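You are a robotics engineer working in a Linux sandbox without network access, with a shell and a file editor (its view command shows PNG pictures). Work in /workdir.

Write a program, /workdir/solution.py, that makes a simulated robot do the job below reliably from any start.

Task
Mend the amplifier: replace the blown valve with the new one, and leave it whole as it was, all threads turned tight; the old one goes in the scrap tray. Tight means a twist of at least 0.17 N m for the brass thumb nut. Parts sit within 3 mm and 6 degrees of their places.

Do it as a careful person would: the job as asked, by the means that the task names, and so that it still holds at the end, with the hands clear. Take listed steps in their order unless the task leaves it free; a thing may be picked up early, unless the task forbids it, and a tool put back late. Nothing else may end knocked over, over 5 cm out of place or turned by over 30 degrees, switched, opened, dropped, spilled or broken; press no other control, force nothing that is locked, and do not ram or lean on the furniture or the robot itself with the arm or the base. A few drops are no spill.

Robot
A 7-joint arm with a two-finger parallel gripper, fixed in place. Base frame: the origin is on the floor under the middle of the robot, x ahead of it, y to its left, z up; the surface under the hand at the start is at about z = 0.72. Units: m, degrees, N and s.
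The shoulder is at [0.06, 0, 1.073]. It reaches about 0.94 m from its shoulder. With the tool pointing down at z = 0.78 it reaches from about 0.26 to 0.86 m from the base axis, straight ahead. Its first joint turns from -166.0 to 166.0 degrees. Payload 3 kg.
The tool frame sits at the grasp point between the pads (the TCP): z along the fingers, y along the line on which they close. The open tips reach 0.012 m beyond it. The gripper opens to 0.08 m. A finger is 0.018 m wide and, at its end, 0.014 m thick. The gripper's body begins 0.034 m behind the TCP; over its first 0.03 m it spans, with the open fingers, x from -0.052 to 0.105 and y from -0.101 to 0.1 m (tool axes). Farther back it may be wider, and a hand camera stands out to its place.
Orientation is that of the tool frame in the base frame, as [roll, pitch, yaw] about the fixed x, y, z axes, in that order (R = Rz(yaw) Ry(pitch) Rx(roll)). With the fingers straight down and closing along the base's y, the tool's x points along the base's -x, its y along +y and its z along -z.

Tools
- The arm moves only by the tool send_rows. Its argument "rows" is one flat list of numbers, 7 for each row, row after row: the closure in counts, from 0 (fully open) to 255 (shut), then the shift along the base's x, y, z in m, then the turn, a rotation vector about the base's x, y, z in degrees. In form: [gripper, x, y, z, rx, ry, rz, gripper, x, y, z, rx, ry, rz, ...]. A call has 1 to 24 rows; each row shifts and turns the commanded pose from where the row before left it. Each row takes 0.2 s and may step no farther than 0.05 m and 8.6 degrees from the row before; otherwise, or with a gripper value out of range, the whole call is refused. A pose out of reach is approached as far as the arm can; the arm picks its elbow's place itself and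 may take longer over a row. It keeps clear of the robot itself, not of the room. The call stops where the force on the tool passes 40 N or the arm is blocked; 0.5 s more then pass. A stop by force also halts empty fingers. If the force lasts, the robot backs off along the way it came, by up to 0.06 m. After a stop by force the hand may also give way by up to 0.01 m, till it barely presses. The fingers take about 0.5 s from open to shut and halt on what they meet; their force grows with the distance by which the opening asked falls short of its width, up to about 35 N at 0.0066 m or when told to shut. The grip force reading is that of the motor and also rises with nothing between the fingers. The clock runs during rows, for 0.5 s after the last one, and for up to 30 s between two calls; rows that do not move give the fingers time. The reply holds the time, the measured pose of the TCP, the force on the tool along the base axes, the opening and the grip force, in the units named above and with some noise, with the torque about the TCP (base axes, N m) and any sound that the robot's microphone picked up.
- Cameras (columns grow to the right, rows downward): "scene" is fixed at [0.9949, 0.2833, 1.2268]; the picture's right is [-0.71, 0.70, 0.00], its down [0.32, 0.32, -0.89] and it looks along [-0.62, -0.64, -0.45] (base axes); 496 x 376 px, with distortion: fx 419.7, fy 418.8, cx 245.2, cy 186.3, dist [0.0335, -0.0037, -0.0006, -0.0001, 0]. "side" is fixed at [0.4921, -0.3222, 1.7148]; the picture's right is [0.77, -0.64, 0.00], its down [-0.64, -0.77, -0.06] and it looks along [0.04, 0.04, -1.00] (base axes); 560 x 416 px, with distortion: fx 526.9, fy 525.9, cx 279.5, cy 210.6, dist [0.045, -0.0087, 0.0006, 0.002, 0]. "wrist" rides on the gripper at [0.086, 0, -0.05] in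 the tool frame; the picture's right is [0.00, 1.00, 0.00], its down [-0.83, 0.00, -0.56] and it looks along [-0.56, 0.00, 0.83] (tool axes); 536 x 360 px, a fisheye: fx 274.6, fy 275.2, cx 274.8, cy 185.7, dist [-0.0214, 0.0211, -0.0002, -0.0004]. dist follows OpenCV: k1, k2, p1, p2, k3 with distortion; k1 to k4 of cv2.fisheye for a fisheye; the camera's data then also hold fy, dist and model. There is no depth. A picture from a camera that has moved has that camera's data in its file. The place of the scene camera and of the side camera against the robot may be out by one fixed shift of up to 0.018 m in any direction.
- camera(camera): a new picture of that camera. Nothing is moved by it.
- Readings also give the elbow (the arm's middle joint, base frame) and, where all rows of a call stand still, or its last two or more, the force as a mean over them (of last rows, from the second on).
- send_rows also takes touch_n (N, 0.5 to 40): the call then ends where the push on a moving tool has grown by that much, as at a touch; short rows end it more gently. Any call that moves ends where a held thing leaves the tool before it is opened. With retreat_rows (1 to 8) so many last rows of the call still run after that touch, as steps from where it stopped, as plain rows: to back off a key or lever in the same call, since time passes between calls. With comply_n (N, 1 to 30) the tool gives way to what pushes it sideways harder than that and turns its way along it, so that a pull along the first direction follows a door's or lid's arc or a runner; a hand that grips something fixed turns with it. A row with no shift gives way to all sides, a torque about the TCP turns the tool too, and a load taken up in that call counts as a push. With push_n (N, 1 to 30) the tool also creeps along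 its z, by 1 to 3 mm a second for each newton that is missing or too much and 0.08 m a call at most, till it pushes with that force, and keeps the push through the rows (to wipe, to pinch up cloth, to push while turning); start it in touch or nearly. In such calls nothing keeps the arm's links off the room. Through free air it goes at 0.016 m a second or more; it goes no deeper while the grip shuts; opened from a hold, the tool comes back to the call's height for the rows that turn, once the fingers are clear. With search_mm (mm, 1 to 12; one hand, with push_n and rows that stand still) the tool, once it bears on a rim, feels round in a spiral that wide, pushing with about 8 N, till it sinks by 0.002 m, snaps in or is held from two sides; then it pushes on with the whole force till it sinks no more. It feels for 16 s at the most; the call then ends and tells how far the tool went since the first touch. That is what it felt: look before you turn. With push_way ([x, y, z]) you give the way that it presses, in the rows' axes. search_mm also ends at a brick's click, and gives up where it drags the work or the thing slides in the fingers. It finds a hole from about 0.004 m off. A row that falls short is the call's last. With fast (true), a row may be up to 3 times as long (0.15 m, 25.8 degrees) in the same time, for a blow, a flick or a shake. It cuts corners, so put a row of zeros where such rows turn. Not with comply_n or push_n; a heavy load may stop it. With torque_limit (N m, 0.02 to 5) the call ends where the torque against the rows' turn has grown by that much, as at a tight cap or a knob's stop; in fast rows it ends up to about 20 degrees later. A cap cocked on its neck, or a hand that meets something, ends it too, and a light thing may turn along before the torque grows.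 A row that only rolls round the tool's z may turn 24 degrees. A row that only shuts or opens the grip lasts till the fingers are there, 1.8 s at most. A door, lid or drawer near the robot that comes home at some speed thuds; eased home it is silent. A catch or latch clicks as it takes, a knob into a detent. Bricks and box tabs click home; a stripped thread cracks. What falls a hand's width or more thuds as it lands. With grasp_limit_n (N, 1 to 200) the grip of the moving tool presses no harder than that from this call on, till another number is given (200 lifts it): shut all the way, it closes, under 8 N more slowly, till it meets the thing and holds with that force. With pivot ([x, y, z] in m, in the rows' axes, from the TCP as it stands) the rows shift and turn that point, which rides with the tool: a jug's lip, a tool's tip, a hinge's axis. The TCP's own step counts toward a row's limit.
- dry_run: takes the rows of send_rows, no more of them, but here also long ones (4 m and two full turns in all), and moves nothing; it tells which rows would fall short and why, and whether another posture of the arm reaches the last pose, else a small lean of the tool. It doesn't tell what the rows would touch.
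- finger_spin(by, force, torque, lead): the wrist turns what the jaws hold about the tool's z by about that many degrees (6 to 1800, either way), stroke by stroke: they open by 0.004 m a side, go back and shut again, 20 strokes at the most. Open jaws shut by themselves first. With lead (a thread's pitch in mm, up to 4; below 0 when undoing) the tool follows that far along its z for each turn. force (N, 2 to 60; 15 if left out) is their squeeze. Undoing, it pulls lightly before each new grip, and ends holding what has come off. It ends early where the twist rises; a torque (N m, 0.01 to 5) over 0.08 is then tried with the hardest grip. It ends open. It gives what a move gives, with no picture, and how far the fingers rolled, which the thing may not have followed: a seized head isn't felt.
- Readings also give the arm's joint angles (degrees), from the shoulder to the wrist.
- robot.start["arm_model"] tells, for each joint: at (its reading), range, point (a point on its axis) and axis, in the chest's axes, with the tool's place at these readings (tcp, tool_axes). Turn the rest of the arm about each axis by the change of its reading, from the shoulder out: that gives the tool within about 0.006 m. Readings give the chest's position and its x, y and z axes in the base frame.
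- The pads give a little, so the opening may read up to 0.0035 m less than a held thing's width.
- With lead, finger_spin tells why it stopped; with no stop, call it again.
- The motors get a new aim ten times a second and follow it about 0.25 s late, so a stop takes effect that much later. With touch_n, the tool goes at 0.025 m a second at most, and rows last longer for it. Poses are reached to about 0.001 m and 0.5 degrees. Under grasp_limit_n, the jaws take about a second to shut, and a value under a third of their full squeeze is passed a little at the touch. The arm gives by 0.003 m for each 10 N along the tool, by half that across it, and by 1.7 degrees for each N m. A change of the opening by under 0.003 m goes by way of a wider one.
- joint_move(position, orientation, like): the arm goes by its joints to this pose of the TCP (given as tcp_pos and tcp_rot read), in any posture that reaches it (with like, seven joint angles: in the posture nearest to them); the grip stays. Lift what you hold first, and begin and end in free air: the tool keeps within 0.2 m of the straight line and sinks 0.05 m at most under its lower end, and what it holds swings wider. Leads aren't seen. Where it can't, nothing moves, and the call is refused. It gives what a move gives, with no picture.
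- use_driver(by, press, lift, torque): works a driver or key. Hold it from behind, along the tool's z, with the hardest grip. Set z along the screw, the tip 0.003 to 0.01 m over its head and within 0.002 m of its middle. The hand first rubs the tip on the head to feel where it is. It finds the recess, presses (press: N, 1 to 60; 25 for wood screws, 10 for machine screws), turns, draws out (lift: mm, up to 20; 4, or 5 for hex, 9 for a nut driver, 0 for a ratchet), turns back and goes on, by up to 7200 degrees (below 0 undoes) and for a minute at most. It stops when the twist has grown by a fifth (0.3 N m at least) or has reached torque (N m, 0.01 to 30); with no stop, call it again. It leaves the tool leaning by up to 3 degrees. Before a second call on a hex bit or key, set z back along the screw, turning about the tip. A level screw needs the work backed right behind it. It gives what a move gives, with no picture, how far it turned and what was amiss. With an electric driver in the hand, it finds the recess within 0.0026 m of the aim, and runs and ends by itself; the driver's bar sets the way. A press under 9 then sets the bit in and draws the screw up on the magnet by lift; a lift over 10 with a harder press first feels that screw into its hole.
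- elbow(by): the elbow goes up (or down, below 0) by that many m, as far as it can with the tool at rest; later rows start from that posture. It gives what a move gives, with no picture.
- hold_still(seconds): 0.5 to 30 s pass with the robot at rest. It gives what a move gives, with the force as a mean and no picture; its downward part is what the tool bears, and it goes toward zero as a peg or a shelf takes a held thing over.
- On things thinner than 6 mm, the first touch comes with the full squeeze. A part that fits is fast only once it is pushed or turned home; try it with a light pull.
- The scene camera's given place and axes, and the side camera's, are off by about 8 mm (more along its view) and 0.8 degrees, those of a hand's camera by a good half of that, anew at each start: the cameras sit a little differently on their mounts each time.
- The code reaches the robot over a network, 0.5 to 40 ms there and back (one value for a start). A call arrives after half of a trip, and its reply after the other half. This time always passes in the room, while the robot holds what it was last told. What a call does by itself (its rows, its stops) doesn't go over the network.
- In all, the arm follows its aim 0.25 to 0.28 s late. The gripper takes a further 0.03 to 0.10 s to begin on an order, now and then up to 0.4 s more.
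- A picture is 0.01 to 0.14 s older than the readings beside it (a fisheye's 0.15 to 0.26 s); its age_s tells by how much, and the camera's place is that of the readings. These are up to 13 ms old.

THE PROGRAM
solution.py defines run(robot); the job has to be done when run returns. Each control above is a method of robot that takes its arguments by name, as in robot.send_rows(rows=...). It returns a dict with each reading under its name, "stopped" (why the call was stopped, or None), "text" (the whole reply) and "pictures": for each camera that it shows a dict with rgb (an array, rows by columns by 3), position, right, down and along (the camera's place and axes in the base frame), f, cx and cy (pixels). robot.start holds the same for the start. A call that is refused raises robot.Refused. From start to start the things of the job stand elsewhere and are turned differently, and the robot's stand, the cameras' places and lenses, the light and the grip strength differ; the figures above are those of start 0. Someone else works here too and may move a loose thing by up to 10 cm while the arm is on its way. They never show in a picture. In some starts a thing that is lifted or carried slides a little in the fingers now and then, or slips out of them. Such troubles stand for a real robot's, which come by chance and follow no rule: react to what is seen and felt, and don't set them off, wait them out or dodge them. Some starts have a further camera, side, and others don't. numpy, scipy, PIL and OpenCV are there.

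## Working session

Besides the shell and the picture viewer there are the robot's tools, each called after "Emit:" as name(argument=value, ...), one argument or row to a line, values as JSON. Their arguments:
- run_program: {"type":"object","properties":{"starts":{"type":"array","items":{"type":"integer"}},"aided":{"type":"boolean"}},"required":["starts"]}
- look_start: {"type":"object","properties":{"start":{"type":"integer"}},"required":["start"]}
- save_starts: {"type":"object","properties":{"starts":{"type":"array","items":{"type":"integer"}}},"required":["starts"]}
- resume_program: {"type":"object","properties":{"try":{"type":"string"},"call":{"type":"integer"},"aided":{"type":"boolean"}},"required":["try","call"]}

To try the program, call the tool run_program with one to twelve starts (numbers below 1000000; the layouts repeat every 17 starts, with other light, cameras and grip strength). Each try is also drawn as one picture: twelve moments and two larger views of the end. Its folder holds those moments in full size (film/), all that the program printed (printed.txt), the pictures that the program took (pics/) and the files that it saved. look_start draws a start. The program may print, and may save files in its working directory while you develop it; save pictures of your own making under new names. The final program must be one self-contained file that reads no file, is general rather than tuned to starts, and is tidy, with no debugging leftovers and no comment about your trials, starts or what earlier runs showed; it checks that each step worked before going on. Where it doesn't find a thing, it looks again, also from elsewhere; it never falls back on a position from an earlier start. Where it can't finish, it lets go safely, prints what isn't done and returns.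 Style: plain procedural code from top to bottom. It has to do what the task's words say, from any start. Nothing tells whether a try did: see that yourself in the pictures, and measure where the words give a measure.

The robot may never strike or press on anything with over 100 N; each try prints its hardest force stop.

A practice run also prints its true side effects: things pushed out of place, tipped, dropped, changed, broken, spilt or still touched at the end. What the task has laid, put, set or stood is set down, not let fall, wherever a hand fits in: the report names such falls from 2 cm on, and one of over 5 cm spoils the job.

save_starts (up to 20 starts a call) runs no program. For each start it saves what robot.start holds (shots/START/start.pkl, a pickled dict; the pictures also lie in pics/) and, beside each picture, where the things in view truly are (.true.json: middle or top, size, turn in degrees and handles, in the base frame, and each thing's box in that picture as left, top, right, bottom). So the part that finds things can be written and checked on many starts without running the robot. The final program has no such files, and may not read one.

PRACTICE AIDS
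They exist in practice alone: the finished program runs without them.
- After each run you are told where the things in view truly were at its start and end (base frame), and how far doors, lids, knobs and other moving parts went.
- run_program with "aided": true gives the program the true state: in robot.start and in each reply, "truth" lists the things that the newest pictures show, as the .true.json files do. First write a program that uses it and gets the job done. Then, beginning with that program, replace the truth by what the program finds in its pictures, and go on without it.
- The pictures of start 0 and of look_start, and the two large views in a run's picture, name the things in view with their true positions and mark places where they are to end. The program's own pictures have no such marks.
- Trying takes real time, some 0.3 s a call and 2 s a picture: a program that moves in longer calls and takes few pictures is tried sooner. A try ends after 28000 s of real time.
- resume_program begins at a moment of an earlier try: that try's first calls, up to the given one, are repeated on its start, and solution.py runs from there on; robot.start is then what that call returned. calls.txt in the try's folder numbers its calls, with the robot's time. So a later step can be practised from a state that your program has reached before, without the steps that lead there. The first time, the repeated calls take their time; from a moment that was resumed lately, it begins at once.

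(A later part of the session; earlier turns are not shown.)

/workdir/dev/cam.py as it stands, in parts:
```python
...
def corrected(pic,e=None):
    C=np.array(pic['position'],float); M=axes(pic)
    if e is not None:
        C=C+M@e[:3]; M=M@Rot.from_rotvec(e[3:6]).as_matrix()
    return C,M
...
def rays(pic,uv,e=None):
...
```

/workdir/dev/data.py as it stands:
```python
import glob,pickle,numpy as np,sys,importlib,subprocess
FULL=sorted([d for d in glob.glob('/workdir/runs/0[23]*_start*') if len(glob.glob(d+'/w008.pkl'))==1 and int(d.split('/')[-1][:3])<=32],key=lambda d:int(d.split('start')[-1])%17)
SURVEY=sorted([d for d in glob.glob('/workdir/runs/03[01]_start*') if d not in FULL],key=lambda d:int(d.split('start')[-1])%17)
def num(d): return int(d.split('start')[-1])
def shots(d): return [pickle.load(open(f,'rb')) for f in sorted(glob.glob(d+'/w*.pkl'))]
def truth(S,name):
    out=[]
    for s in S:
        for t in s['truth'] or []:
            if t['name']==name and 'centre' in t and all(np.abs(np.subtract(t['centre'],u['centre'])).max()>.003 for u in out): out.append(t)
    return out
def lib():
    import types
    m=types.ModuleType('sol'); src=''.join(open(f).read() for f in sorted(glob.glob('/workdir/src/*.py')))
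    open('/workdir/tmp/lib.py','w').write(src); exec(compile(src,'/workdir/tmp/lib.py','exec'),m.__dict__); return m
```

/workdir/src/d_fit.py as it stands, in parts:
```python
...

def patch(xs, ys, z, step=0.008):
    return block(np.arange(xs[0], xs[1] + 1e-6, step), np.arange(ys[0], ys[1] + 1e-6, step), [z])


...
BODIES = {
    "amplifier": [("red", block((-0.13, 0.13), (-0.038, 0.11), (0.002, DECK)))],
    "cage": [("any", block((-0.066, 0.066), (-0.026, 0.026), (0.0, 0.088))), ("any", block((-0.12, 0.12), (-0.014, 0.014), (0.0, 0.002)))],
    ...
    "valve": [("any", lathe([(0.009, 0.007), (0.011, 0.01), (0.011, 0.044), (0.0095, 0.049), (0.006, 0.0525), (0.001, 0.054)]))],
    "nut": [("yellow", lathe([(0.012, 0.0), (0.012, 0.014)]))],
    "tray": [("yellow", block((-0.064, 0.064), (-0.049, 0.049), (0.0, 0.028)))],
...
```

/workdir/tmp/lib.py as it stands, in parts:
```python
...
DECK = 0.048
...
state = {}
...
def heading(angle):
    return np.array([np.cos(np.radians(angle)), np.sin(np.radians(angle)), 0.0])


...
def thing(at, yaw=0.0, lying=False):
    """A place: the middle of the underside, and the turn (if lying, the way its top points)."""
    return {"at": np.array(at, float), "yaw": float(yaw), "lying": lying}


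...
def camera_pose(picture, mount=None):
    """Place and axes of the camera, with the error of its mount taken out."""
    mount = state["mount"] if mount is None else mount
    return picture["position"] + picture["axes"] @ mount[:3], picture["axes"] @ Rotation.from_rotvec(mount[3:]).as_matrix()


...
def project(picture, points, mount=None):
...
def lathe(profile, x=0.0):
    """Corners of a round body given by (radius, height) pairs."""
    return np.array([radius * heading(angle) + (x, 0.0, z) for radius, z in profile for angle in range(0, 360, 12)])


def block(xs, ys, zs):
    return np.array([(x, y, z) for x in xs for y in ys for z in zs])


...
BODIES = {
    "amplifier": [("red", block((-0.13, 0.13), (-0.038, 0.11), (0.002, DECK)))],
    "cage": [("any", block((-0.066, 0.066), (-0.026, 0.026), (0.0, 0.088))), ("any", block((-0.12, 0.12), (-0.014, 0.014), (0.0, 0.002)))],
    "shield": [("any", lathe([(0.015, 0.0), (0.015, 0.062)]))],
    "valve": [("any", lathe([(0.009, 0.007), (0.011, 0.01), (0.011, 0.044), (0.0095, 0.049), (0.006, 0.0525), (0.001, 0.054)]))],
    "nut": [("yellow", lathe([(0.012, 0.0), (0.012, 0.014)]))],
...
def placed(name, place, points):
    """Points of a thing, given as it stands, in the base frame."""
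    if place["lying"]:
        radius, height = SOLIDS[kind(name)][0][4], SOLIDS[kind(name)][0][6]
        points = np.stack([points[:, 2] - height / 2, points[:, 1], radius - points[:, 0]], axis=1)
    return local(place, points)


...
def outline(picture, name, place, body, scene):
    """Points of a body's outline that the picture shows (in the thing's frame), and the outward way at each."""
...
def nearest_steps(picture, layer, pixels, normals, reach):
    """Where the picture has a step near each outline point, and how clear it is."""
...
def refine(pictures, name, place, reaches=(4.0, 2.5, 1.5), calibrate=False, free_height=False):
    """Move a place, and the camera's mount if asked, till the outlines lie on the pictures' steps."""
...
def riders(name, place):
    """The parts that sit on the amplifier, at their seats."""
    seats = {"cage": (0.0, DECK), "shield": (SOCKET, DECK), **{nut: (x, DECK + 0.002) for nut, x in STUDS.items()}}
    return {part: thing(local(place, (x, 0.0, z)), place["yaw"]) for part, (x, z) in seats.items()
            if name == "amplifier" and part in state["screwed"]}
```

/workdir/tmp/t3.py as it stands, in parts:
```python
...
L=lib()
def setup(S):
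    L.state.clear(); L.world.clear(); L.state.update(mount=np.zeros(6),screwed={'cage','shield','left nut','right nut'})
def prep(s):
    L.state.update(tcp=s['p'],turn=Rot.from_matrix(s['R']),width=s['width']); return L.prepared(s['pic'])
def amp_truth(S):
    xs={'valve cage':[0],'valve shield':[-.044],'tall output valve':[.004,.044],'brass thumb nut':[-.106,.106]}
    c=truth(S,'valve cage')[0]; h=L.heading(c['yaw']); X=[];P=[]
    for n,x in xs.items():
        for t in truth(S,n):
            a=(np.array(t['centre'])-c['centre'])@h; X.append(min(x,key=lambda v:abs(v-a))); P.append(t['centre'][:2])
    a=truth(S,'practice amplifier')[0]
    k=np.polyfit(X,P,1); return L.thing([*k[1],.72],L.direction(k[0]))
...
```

View /workdir/tmp/m.png

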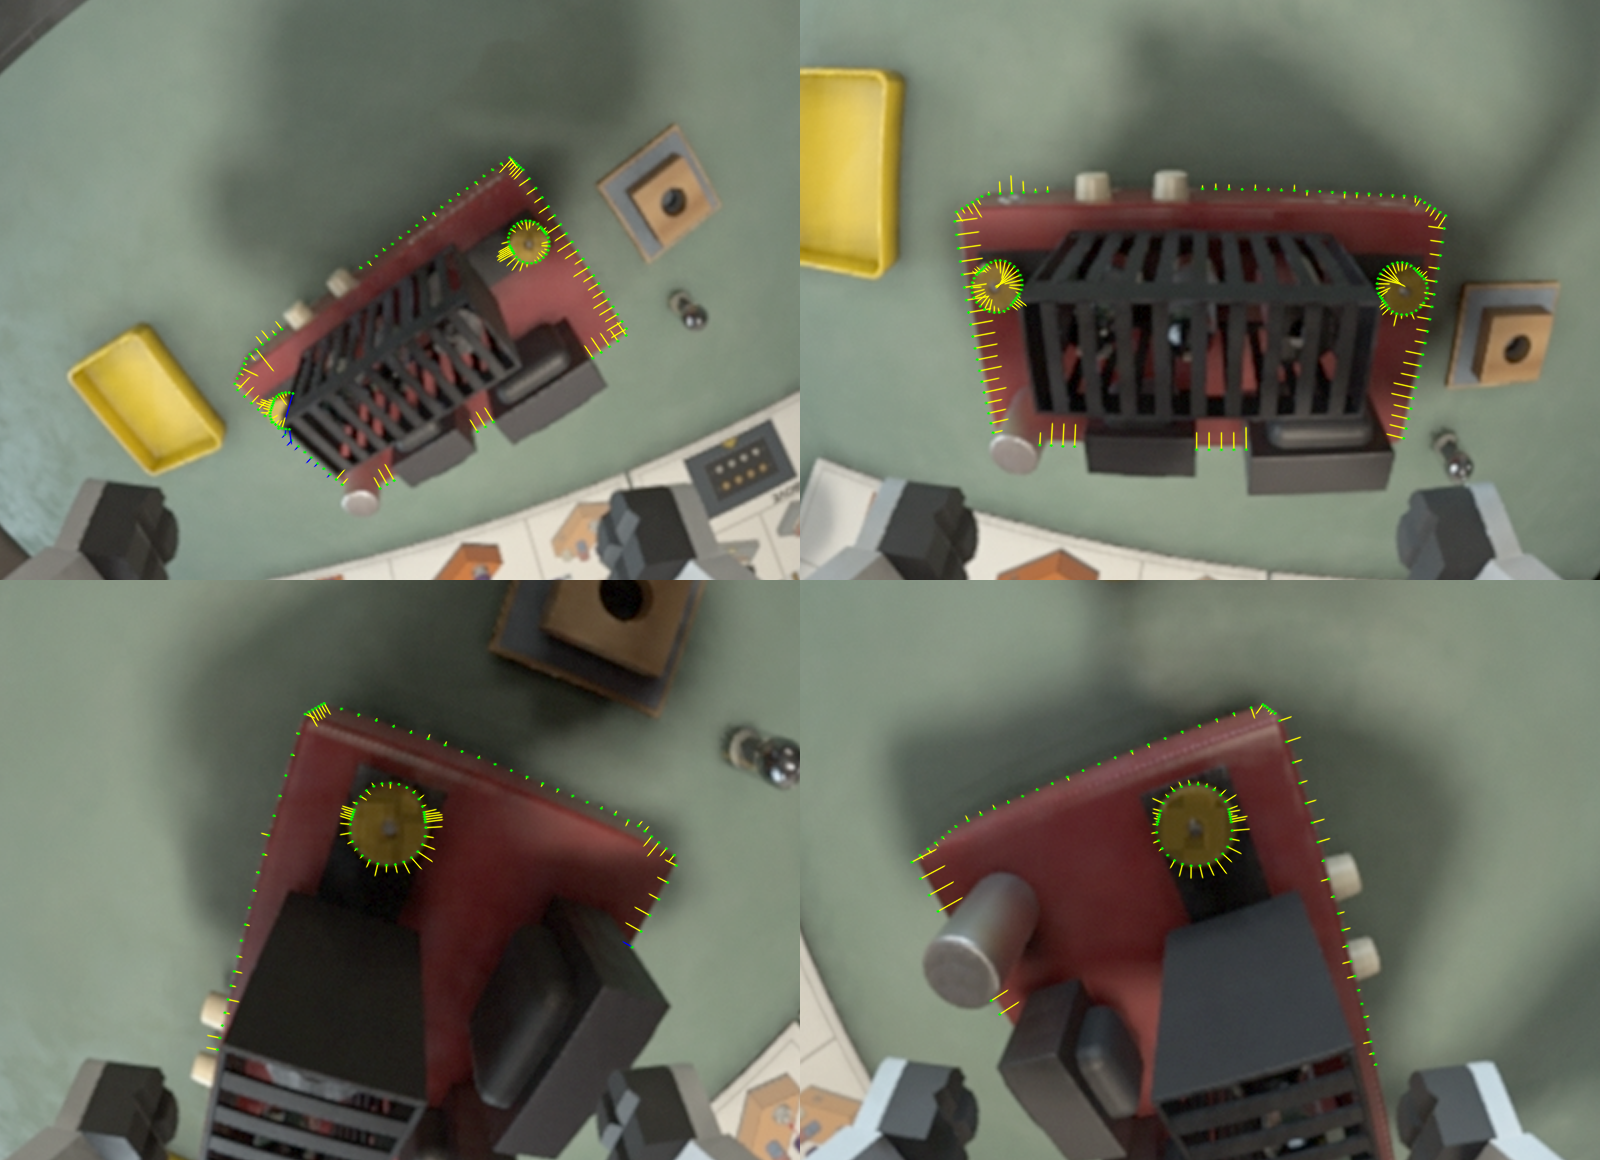

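```bash
cd /workdir; cat > tmp/t5.py <<'E'
import sys; sys.path.insert(0,'tmp')
from t3 import *
from scipy.optimize import least_squares
from scipy.sparse import lil_matrix
def rounded(hx,y0,y1,z0,z1,r):
    dirs=np.array([np.cos(e)*L.heading(a)+np.sin(e)*L.UP for e in np.radians([-90,-60,-30,0,30,60,90]) for a in range(0,360,30)])
    return (L.block((-hx+r,hx-r),(y0+r,y1-r),(z0+r,z1-r))[:,None]+r*dirs).reshape(-1,3)
g=np.array([130,-38,110,1,48,3,12,50,64,106.])
D=[]
for d in FULL:
    S=shots(d); setup(S); T=amp_truth(S); D.append(dict(P=[prep(s) for s in S],T=T,place=T,mount=np.zeros(6),tint=L.state['tint']))
for it in range(3):
    L.BODIES['amplifier']=[('red',rounded(*g[:6]/1000))]; L.BODIES['nut']=[('yellow',L.lathe([(g[6]/1000,g[7]/1000-.05),(g[6]/1000,g[8]/1000-.05)]))]
    B=L.BODIES['amplifier']+[("yellow", L.BODIES["nut"][0][1] + (x, 0.0, .05)) for x in (-.106,.106)]
    for r in D:
        L.state['mount']=r['mount']; r['place'],q=L.refine(r['P'],'amplifier',r['place'],(12,8,5,3,2,1.5) if it==0 else (2,1.5),True); r['mount']=L.state['mount']; r['obs']=[]
        scene={'amplifier':r['place'],**L.riders('amplifier',r['place'])}
        for p in r['P']:
            for k,(layer,b) in enumerate(B):
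                pts,n=L.outline(p,'amplifier',r['place'],b,scene)
                if len(pts)<2: continue
                X=L.placed('amplifier',r['place'],pts); px=L.project(p,X); f,c=L.nearest_steps(p,layer,px,n,2.0)
                t=n[:,::-1]*(1,-1); C,M=cam.corrected(p)
                a=cam.rays(p,f)[1]@M; b2=cam.rays(p,f+t*.5)[1]@M; o=cam.rays(p,f+n*.5)[1]@M
                N=np.cross(a,b2); N/=np.linalg.norm(N,axis=1,keepdims=True); N*=np.sign((N*o).sum(1))[:,None]
                r['obs'].append((p,k,N,c,p['f']/np.linalg.norm(X-C,axis=1),X))
    def res1(r,g,x):
        place=L.thing(r['place']['at']+[x[0]/1000,x[1]/1000,0],r['place']['yaw']+x[2]*.5); m=r['mount']+x[3:]*.001*np.array([1,1,1,4,4,4]); out=[]
        A=np.array([L.heading(place['yaw']),L.heading(place['yaw']+90),L.UP]); G=g/1000
        for p,k,N,c,s,X in r['obs']:
            C,M=L.camera_pose(p,m); n=N@M.T; nl=n@A.T; base=n@(place['at']-C)
            if k==0: h=np.abs(nl[:,0])*(G[0]-G[5])+np.maximum(nl[:,1]*(G[1]+G[5]),nl[:,1]*(G[2]-G[5]))+np.maximum(nl[:,2]*(G[3]+G[5]),nl[:,2]*(G[4]-G[5]))+G[5]
            else: h=nl[:,0]*G[9]*(-1 if k==1 else 1)+G[6]*np.hypot(nl[:,0],nl[:,1])+np.maximum(nl[:,2]*G[7],nl[:,2]*G[8])
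            out.append((base+h)*s*c)
        e=(place['at']-r['T']['at'])*1000
        return np.concatenate(out+[[e[0]*3,e[1]*3,(place['yaw']-r['T']['yaw'])*10]])
    n=[len(res1(r,g,np.zeros(9))) for r in D]; J=lil_matrix((sum(n)+10,10+9*len(D)),dtype=int); J[:,:10]=1; o=0
    for i,k in enumerate(n): J[o:o+k,10+9*i:19+9*i]=1; o+=k
    f=lambda x: np.concatenate([res1(r,g+x[:10],x[10+9*i:19+9*i]) for i,r in enumerate(D)]+[x[:10]*np.array([.3,.3,.3,.3,3,.3,.3,.3,.3,3])])
    s=least_squares(f,np.zeros(10+9*len(D)),jac_sparsity=J,loss='soft_l1',f_scale=.3,max_nfev=15,diff_step=1e-3)
    g=g+s.x[:10]; print(g.round(2),np.median(np.abs(s.fun)))
    for i,r in enumerate(D): r['x']=s.x[10+9*i:19+9*i]
for r,d in zip(D,FULL):
    e=(r['place']['at']-r['T']['at'])*1000; print(num(d),e[:2].round(2),round(r['place']['yaw']-r['T']['yaw'],2),(r['mount'][:3]*1000).round(1),np.degrees(r['mount'][3:]).round(2))
E
time python tmp/t5.py
```

```text
[129.72 -38.52 110.45   5.04  47.59   3.81  12.55  54.54  63.72 105.85] 0.3474020238079691
[129.84 -38.69 110.65   4.76  47.51   4.27  12.66  55.    63.25 105.88] 0.358741977285144
[129.79 -38.63 110.57   4.99  47.48   4.04  12.66  55.26  63.32 105.88] 0.3625749097210414
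34 [0.84 0.04] -0.32 [ 3.3  0.6 10.7] [-0.13 -0.29  0.16]
18 [1.16 0.11] 0.02 [-3.3 -5.  -2.4] [-0.42 -0.21 -0.49]
19 [ 0.57 -0.1 ] -0.1 [ 5.5 -0.7 -5.9] [-0.09  0.02 -0.09]
37 [-0.21  1.08] 0.21 [-3.1 -4.6 -0.1] [-0.05  0.31 -0.43]
21 [ 0.29 -0.17] -0.09 [-0.5  1.9 -3.8] [0.07 0.37 0.04]
39 [ 0.38 -0.19] 0.07 [-3.8 -1.6  9.3] [ 0.61 -0.54  0.38]
23 [-1.05  0.32] 0.01 [ 0.5  0.1 -1.6] [-0.22 -0.26 -0.4 ]
41 [ 0.75 -0.2 ] 0.05 [-2.2  2.7 14.1] [ 0.09 -0.47 -0.26]
42 [0.76 0.86] 0.01 [-0.1  1.2  3.3] [0.23 0.37 0.09]
43 [-0.4   0.27] 0.08 [ 3.2 -0.1 -0.6] [-0.43  0.31 -0.15]
44 [-0.27  0.17] -0.04 [ 4.5 -1.7  8.6] [0.19 0.49 0.21]
28 [-0.25 -0.23] -0.03 [3.2 1.6 7.3] [ 0.09  0.03 -0.37]
46 [ 0.72 -0.56] 0.03 [-0.2  1.4  1.4] [-0.34  0.5  -0.04]
47 [-0.08 -0.14] 0.18 [-3.9 -0.4  6.1] [ 0.16  0.02 -0.02]
48 [-0.75 -0.05] -0.11 [ 0.6 -4.9 -1. ] [ 0.38  0.3  -0.16]
32 [0.34 0.13] -0.07 [-5.7  0.9 -4.1] [ 0.27 -0.16  0.28]
33 [ 0.12 -0.23] -0.04 [3.  0.9 6.1] [ 0.26 -0.44  0.27]
real	0m38.439s
user	0m51.109s
sys	0m2.223s
```

```bash
cd /workdir; python - <<'E'
import re
s=open('src/d_fit.py').read()
s=s.replace('''def patch(''','''def rounded(xs, ys, zs, radius):
    ball = radius * lathe([(np.cos(angle), np.sin(angle)) for angle in np.radians([-90, -60, -30, 0, 30, 60, 90])])[::2]
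    return (block(*[(low + radius, high - radius) for low, high in (xs, ys, zs)])[:, None] + ball).reshape(-1, 3)


def patch(''',1)
s=s.replace('block((-0.13, 0.13), (-0.038, 0.11), (0.002, DECK))','rounded((-0.1298, 0.1298), (-0.0386, 0.1106), (0.005, 0.0475), 0.004)')
s=s.replace('lathe([(0.012, 0.0), (0.012, 0.014)])','lathe([(0.0126, 0.005), (0.0126, 0.0135)])')
open('src/d_fit.py','w').write(s)
E
python tmp/t4.py 18; python - <<'E'
import sys; sys.path.insert(0,'/workdir/dev')
from data import *
for d in FULL[:6]:
    p=shots(d)[0]['pic']; print(num(d),p['f'],p['fy'],p['cx'],p['cy'],p['dist'],p['rgb'].shape,p['age_s'])
E
```

```text
[1.18887586 0.04427318 0.        ] 0.02906186378759279 [-0.00330537 -0.00487808 -0.00248516 -0.00692023 -0.0038668  -0.00864723]
34 274.6 275.2 274.8 185.7 [-0.0214  0.0211 -0.0002 -0.0004] (360, 536, 3) 0.248
18 274.6 275.2 274.8 185.7 [-0.0214  0.0211 -0.0002 -0.0004] (360, 536, 3) 0.167
19 274.6 275.2 274.8 185.7 [-0.0214  0.0211 -0.0002 -0.0004] (360, 536, 3) 0.183
37 274.6 275.2 274.8 185.7 [-0.0214  0.0211 -0.0002 -0.0004] (360, 536, 3) 0.2
21 274.6 275.2 274.8 185.7 [-0.0214  0.0211 -0.0002 -0.0004] (360, 536, 3) 0.219
39 274.6 275.2 274.8 185.7 [-0.0214  0.0211 -0.0002 -0.0004] (360, 536, 3) 0.222
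```

View /workdir/tmp/m.png

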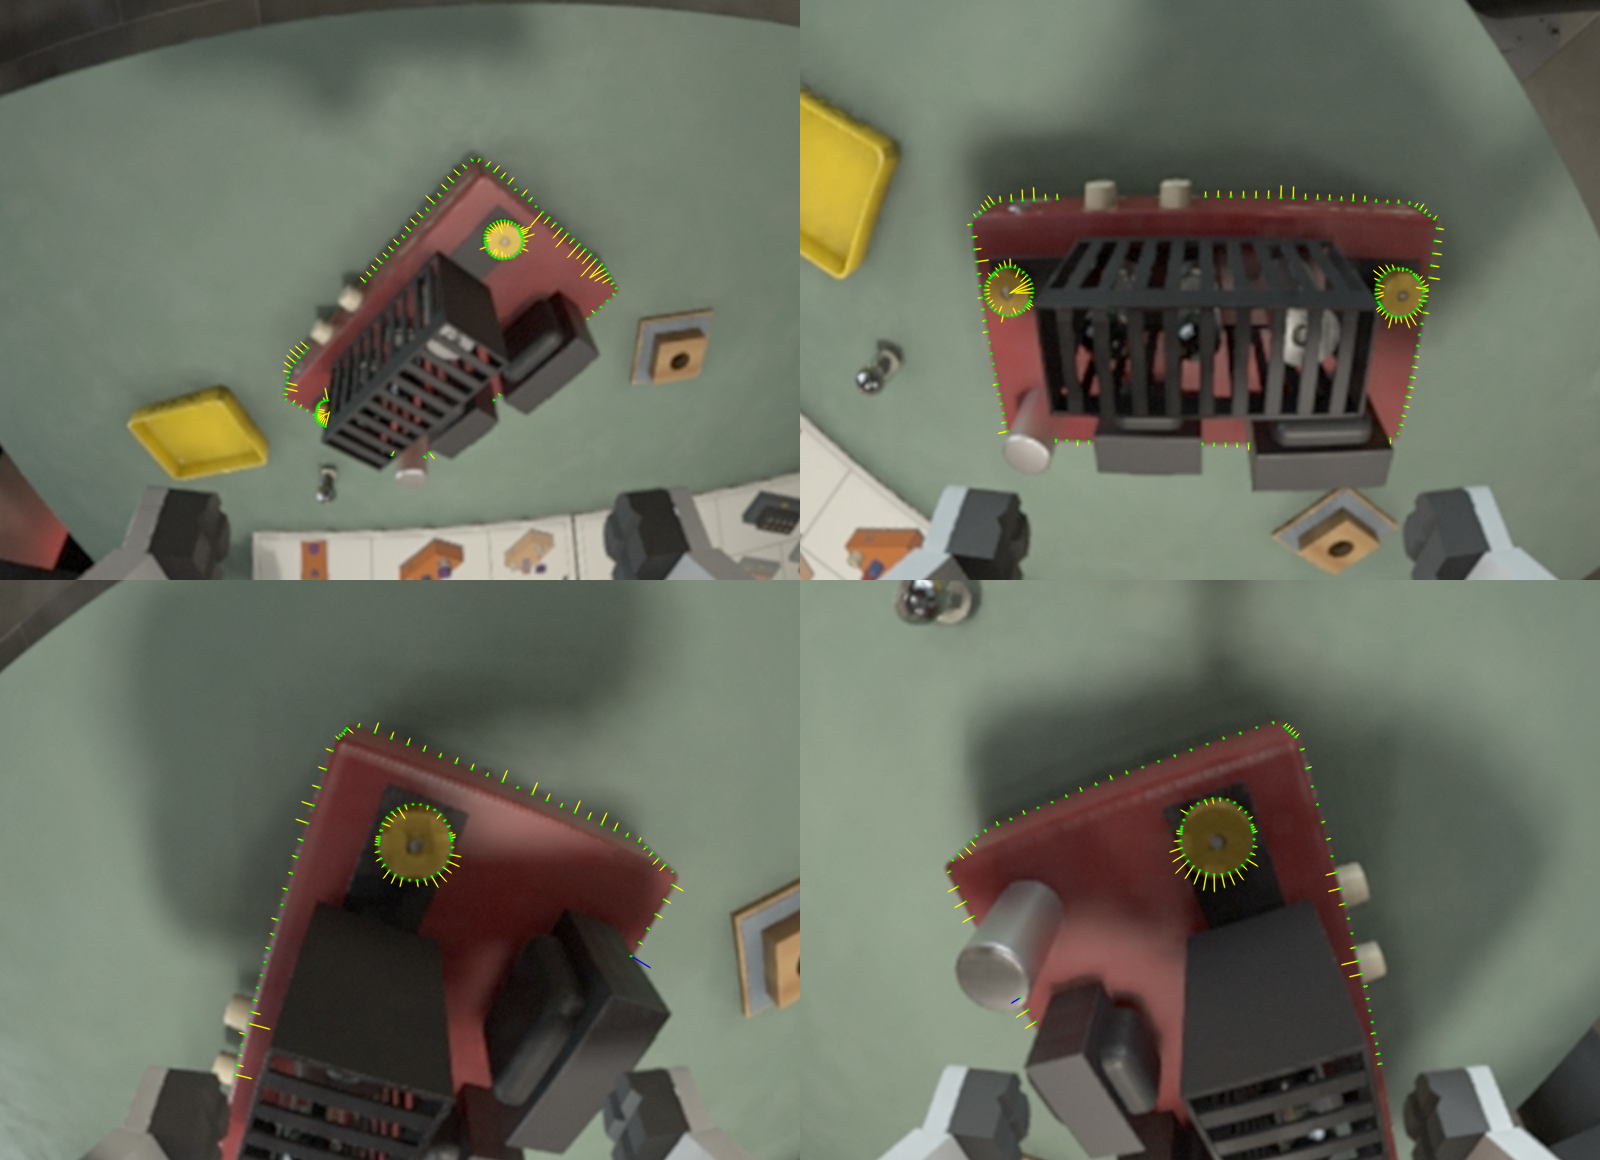

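```bash
cd /workdir; cat > tmp/t6.py <<'E'
import sys; sys.path.insert(0,'tmp')
from t3 import *
from scipy.optimize import least_squares
G=np.array([129.8,-38.6,110.6,5,47.5,4,12.6,55,63.5,106.])
B=L.BODIES['amplifier']+[("yellow", L.BODIES["nut"][0][1] + (x, 0.0, .05)) for x in (-.106,.106)]
for d in FULL[:17]:
    S=shots(d); setup(S); T=amp_truth(S); P=[prep(s) for s in S]
    place,q=L.refine(P,'amplifier',T,(12,8,5,3,2,1.5),True); m0=L.state['mount']
    scene={'amplifier':place,**L.riders('amplifier',place)}; obs=[]
    for i,p in enumerate(P):
        for k,(layer,b) in enumerate(B):
            pts,n=L.outline(p,'amplifier',place,b,scene)
            if len(pts)<2: continue
            X=L.placed('amplifier',place,pts); px=L.project(p,X); f,c=L.nearest_steps(p,layer,px,n,2.5); obs.append((i,p,pts,n,f,c,k))
    def res(x,mode):
        pl=L.thing(place['at']+[x[0]/1000,x[1]/1000,0],place['yaw']+x[2]*.5); m=m0+x[3:9]*.001*np.array([1,1,1,4,4,4]); out=[]
        for i,p,pts,n,f,c,k in obs:
            p=dict(p); X=L.placed('amplifier',pl,pts)
            if 'f' in mode: p['f']=p['f']+x[9]; p['fy']=p['fy']+x[9]
            if 'c' in mode: p['cx']+=x[10]; p['cy']+=x[11]; p['fy']+=x[13]
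            if 'k' in mode: p['dist']=p['dist']+[x[12]*.003,0,0,0]
            if 'p' in mode: X=X+x[16+3*i:19+3*i]*.001
            out.append(c*(((L.project(p,X,m)-f)*n).sum(1)+('b' in mode)*x[14+(k>0)]))
        return np.concatenate(out+[x[:16]*.02,x[16:]*.5])
    line=str(num(d))
    for mode in ('','b','fb','fckb','pb'):
        s=least_squares(lambda x:res(x-1,mode),np.ones(16+27),loss='soft_l1',f_scale=.3,max_nfev=20,diff_step=1e-2); x=s.x-1
        e=(place['at']-T['at'])*1000+[x[0],x[1],0]
        line+=' | %s %.2f e %.1f %.1f'%(mode,np.median(np.abs(s.fun[:-43])),e[0],e[1])
        if mode=='b': line+=' b %.2f %.2f'%(x[14],x[15])
        if mode=='fb': line+=' f %.1f'%x[9]
        if mode=='fckb': line+=' '+str(x[9:14].round(1))
    print(line)
E
time python tmp/t6.py
```

```text
34 |  0.53 e 0.8 0.1 | b 0.53 e 0.8 0.1 b 0.07 -0.04 | fb 0.52 e 0.8 0.2 f 1.4 | fckb 0.53 e 0.9 -0.0 [ 1.  -6.  -2.7  0.4 -1.5] | pb 0.33 e 0.7 0.0
18 |  0.40 e 1.1 0.1 | b 0.40 e 1.0 0.1 b 0.14 0.11 | fb 0.40 e 1.1 0.1 f -0.5 | fckb 0.37 e 1.0 0.1 [-0.4  4.1 -0.1 -1.2  0.2] | pb 0.33 e 1.4 0.6
19 |  0.46 e 0.4 0.0 | b 0.42 e 0.5 -0.0 b 0.23 -0.01 | fb 0.42 e 0.5 -0.0 f -0.3 | fckb 0.36 e 0.5 -0.1 [ 0.4 -0.3  0.2 -2.2 -0.9] | pb 0.25 e 0.4 0.1
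37 |  0.33 e -0.2 1.1 | b 0.32 e -0.2 1.1 b 0.06 -0.06 | fb 0.31 e -0.2 1.1 f -0.5 | fckb 0.31 e -0.2 1.1 [ 0.1 -0.9  1.1 -1.1 -0.1] | pb 0.22 e 0.2 1.1
21 |  0.40 e 0.3 -0.2 | b 0.38 e 0.3 -0.2 b 0.16 -0.07 | fb 0.38 e 0.3 -0.2 f -0.1 | fckb 0.35 e 0.3 -0.2 [ 0.5 -5.1 -1.1 -2.   0.3] | pb 0.25 e 0.9 0.1
39 |  0.40 e 0.4 -0.2 | b 0.37 e 0.4 -0.1 b 0.27 0.10 | fb 0.37 e 0.4 -0.1 f -0.1 | fckb 0.36 e 0.4 -0.1 [ 0.7 -0.9  0.2 -0.5 -0.8] | pb 0.27 e 0.8 -0.2
23 |  0.32 e -1.1 0.3 | b 0.29 e -1.0 0.3 b 0.11 0.01 | fb 0.30 e -1.0 0.3 f 0.4 | fckb 0.30 e -1.0 0.3 [ 0.5 -3.1  0.2 -0.3  0.1] | pb 0.25 e -1.0 0.2
41 |  0.37 e 0.8 -0.2 | b 0.37 e 0.8 -0.3 b 0.03 -0.14 | fb 0.34 e 0.8 -0.3 f -0.8 | fckb 0.35 e 0.8 -0.3 [-0.2 -3.4  0.2 -1.3  0.6] | pb 0.26 e 0.7 -0.6
42 |  0.47 e 0.8 0.8 | b 0.44 e 1.0 0.8 b 0.34 0.06 | fb 0.44 e 1.0 0.8 f -0.3 | fckb 0.41 e 0.9 0.8 [-0.2 -3.   0.5 -1.5  1.7] | pb 0.30 e 1.0 0.7
43 |  0.38 e -0.4 0.4 | b 0.37 e -0.4 0.4 b -0.03 -0.02 | fb 0.37 e -0.4 0.4 f -0.7 | fckb 0.32 e -0.3 0.4 [-0.7 -4.6 -3.1 -0.3  0. ] | pb 0.26 e -0.1 0.1
44 |  0.39 e -0.2 0.1 | b 0.37 e -0.2 0.1 b 0.14 -0.08 | fb 0.36 e -0.1 0.1 f -0.6 | fckb 0.34 e -0.1 0.1 [-0.2  0.3 -0.2 -1.4  0.3] | pb 0.28 e -0.4 0.8
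28 |  0.46 e -0.2 -0.4 | b 0.46 e -0.2 -0.4 b -0.03 -0.03 | fb 0.44 e -0.2 -0.4 f 1.6 | fckb 0.41 e -0.3 -0.5 [ 2.  -3.2  2.7 -0.5 -0.3] | pb 0.40 e -0.0 -0.8
46 |  0.39 e 0.7 -0.6 | b 0.39 e 0.7 -0.6 b 0.09 0.10 | fb 0.37 e 0.7 -0.5 f -1.0 | fckb 0.36 e 0.6 -0.5 [-0.5  2.1  1.6 -0.4  0.3] | pb 0.25 e 1.2 -0.5
47 |  0.38 e -0.1 -0.1 | b 0.36 e -0.1 -0.1 b 0.13 -0.10 | fb 0.35 e -0.0 -0.1 f -0.5 | fckb 0.35 e -0.1 -0.1 [ 1.2  0.9  0.6 -2.7 -0. ] | pb 0.26 e -0.2 0.2
48 |  0.40 e -0.8 -0.1 | b 0.40 e -0.8 -0.1 b -0.02 -0.09 | fb 0.39 e -0.9 -0.1 f 1.3 | fckb 0.37 e -0.8 -0.1 [ 1.8 -3.9 -1.9 -1.6 -0.8] | pb 0.30 e -0.7 -0.2
32 |  0.42 e 0.3 0.2 | b 0.40 e 0.3 0.1 b -0.04 -0.13 | fb 0.38 e 0.3 0.1 f -0.8 | fckb 0.35 e 0.2 0.1 [ 0.2 -0.7 -0.  -1.3  1.4] | pb 0.30 e 0.7 0.3
33 |  0.34 e 0.1 -0.3 | b 0.31 e 0.1 -0.2 b 0.12 -0.01 | fb 0.30 e 0.2 -0.3 f -0.9 | fckb 0.29 e 0.1 -0.3 [-0.7  2.6 -1.3 -0.7  0.2] | pb 0.25 e 0.3 -0.1
real	0m33.523s
user	0m55.686s
sys	0m0.183s
```

```bash
cd /workdir; sed -i "s/for mode in ('','b','fb','fckb','pb'):/for mode in ('pb',):/; s/    print(line)/    print(line,'|',' '.join('(%4.1f %4.1f %4.1f)'%tuple(np.array([L.heading(L.bearing(S[i]['p'])),L.heading(L.bearing(S[i]['p'])+90),L.UP])@x[16+3*i:19+3*i]) for i in range(6)))/" tmp/t6.py; python tmp/t6.py | cut -c1-170
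```

```text
34 | pb 0.33 e 0.7 0.0 | ( 2.1 -1.2 -2.6) ( 1.6 -1.3  0.4) (-0.1  0.5  0.3) ( 0.3  0.7  0.0) (-0.3  0.6  1.1) ( 0.0 -0.6 -0.3)
18 | pb 0.33 e 1.4 0.6 | ( 1.4 -1.2 -1.9) ( 0.9 -0.5 -0.9) ( 1.8  0.0 -0.7) (-0.5 -0.3  0.7) (-0.9 -0.3  1.2) (-0.2  0.1  1.5)
19 | pb 0.25 e 0.4 0.1 | ( 1.2 -0.8 -0.9) (-0.4 -0.9 -0.6) ( 0.3  0.1  1.5) ( 0.9 -0.2  0.9) (-0.2  0.2  1.5) (-0.4 -0.7  1.6)
37 | pb 0.22 e 0.2 1.1 | ( 0.7 -0.3  0.0) ( 0.6  0.3  0.2) ( 1.3 -1.2 -1.1) ( 0.1  0.4  0.5) (-0.5  0.8  0.5) (-0.5 -0.4  0.7)
21 | pb 0.25 e 0.9 0.1 | ( 0.8 -1.5 -2.0) ( 0.6 -0.3  0.2) ( 0.1  1.0  0.1) ( 0.5  0.2  0.5) (-0.6  0.5  1.6) (-0.9 -0.1  1.6)
39 | pb 0.27 e 0.8 -0.2 | ( 1.7 -1.1 -0.2) ( 0.4  0.5 -0.6) (-0.3 -0.2 -0.3) ( 0.1  0.1 -0.3) (-0.7 -0.9  0.4) (-0.1 -0.5  0.4)
23 | pb 0.25 e -1.0 0.2 | ( 0.7 -1.2 -0.8) (-0.5  0.1 -0.1) ( 0.0  0.3 -0.3) (-0.0 -0.0  0.1) ( 0.3  0.3  1.0) (-0.1  0.0  0.8)
41 | pb 0.26 e 0.7 -0.6 | ( 0.2 -0.0  0.5) ( 0.3 -0.1 -0.4) ( 0.5 -0.1 -0.4) (-0.5 -0.2 -0.1) ( 0.3  1.2  1.0) (-0.5 -0.2  1.6)
42 | pb 0.30 e 1.0 0.7 | ( 1.0 -1.1 -0.3) ( 0.3  1.2  0.8) ( 1.0 -0.2 -1.3) ( 0.3  0.2  0.6) ( 0.2  0.8  1.1) (-0.2 -0.3  0.3)
43 | pb 0.26 e -0.1 0.1 | (-0.1 -0.5 -1.7) ( 0.2  0.1  0.4) (-0.3  0.1 -0.2) ( 0.0 -0.2 -0.1) ( 0.0  0.0  1.2) (-0.2  0.2  2.1)
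44 | pb 0.28 e -0.4 0.8 | (-0.7 -0.3  0.7) ( 1.1  0.3  0.2) ( 0.8 -0.2 -2.0) (-0.0  0.3  0.1) (-0.1 -0.2  0.3) (-0.8 -1.2  0.3)
28 | pb 0.40 e -0.0 -0.8 | (-0.0 -0.1  1.5) ( 1.0 -0.2 -1.1) ( 0.6 -1.7 -0.1) (-0.1  0.4  0.1) (-0.2  0.2 -0.8) (-0.2  0.4  0.3)
46 | pb 0.25 e 1.2 -0.5 | ( 0.4  0.2  0.2) ( 1.1 -0.3 -0.7) ( 0.5 -1.5 -2.3) (-0.9 -0.8 -0.0) (-0.9  0.4  0.2) (-0.2  0.3  1.0)
47 | pb 0.26 e -0.2 0.2 | ( 0.8 -1.0 -1.0) ( 0.5  0.8  1.2) ( 0.7 -1.6  0.0) ( 0.3  0.1  0.5) (-0.0  0.4 -0.1) (-0.8 -1.1  0.3)
48 | pb 0.30 e -0.7 -0.2 | (-0.7  0.6  1.2) ( 0.9 -0.2  1.0) ( 1.0 -0.4 -1.2) ( 0.3  0.2 -0.1) (-0.1  0.3 -0.1) (-0.0 -0.4  0.1)
32 | pb 0.30 e 0.7 0.3 | ( 0.3 -0.3  0.5) ( 3.5  0.2 -1.9) ( 0.1 -0.4 -0.6) (-0.7 -0.6 -0.2) (-0.1  0.4  1.7) (-0.9 -0.2  2.4)
33 | pb 0.25 e 0.3 -0.1 | ( 1.1 -1.1 -2.7) ( 0.3  0.1 -0.1) ( 0.3 -0.1 -0.3) (-0.0  0.1  0.5) (-0.4  0.1  0.7) (-0.4 -0.5  0.7)
```

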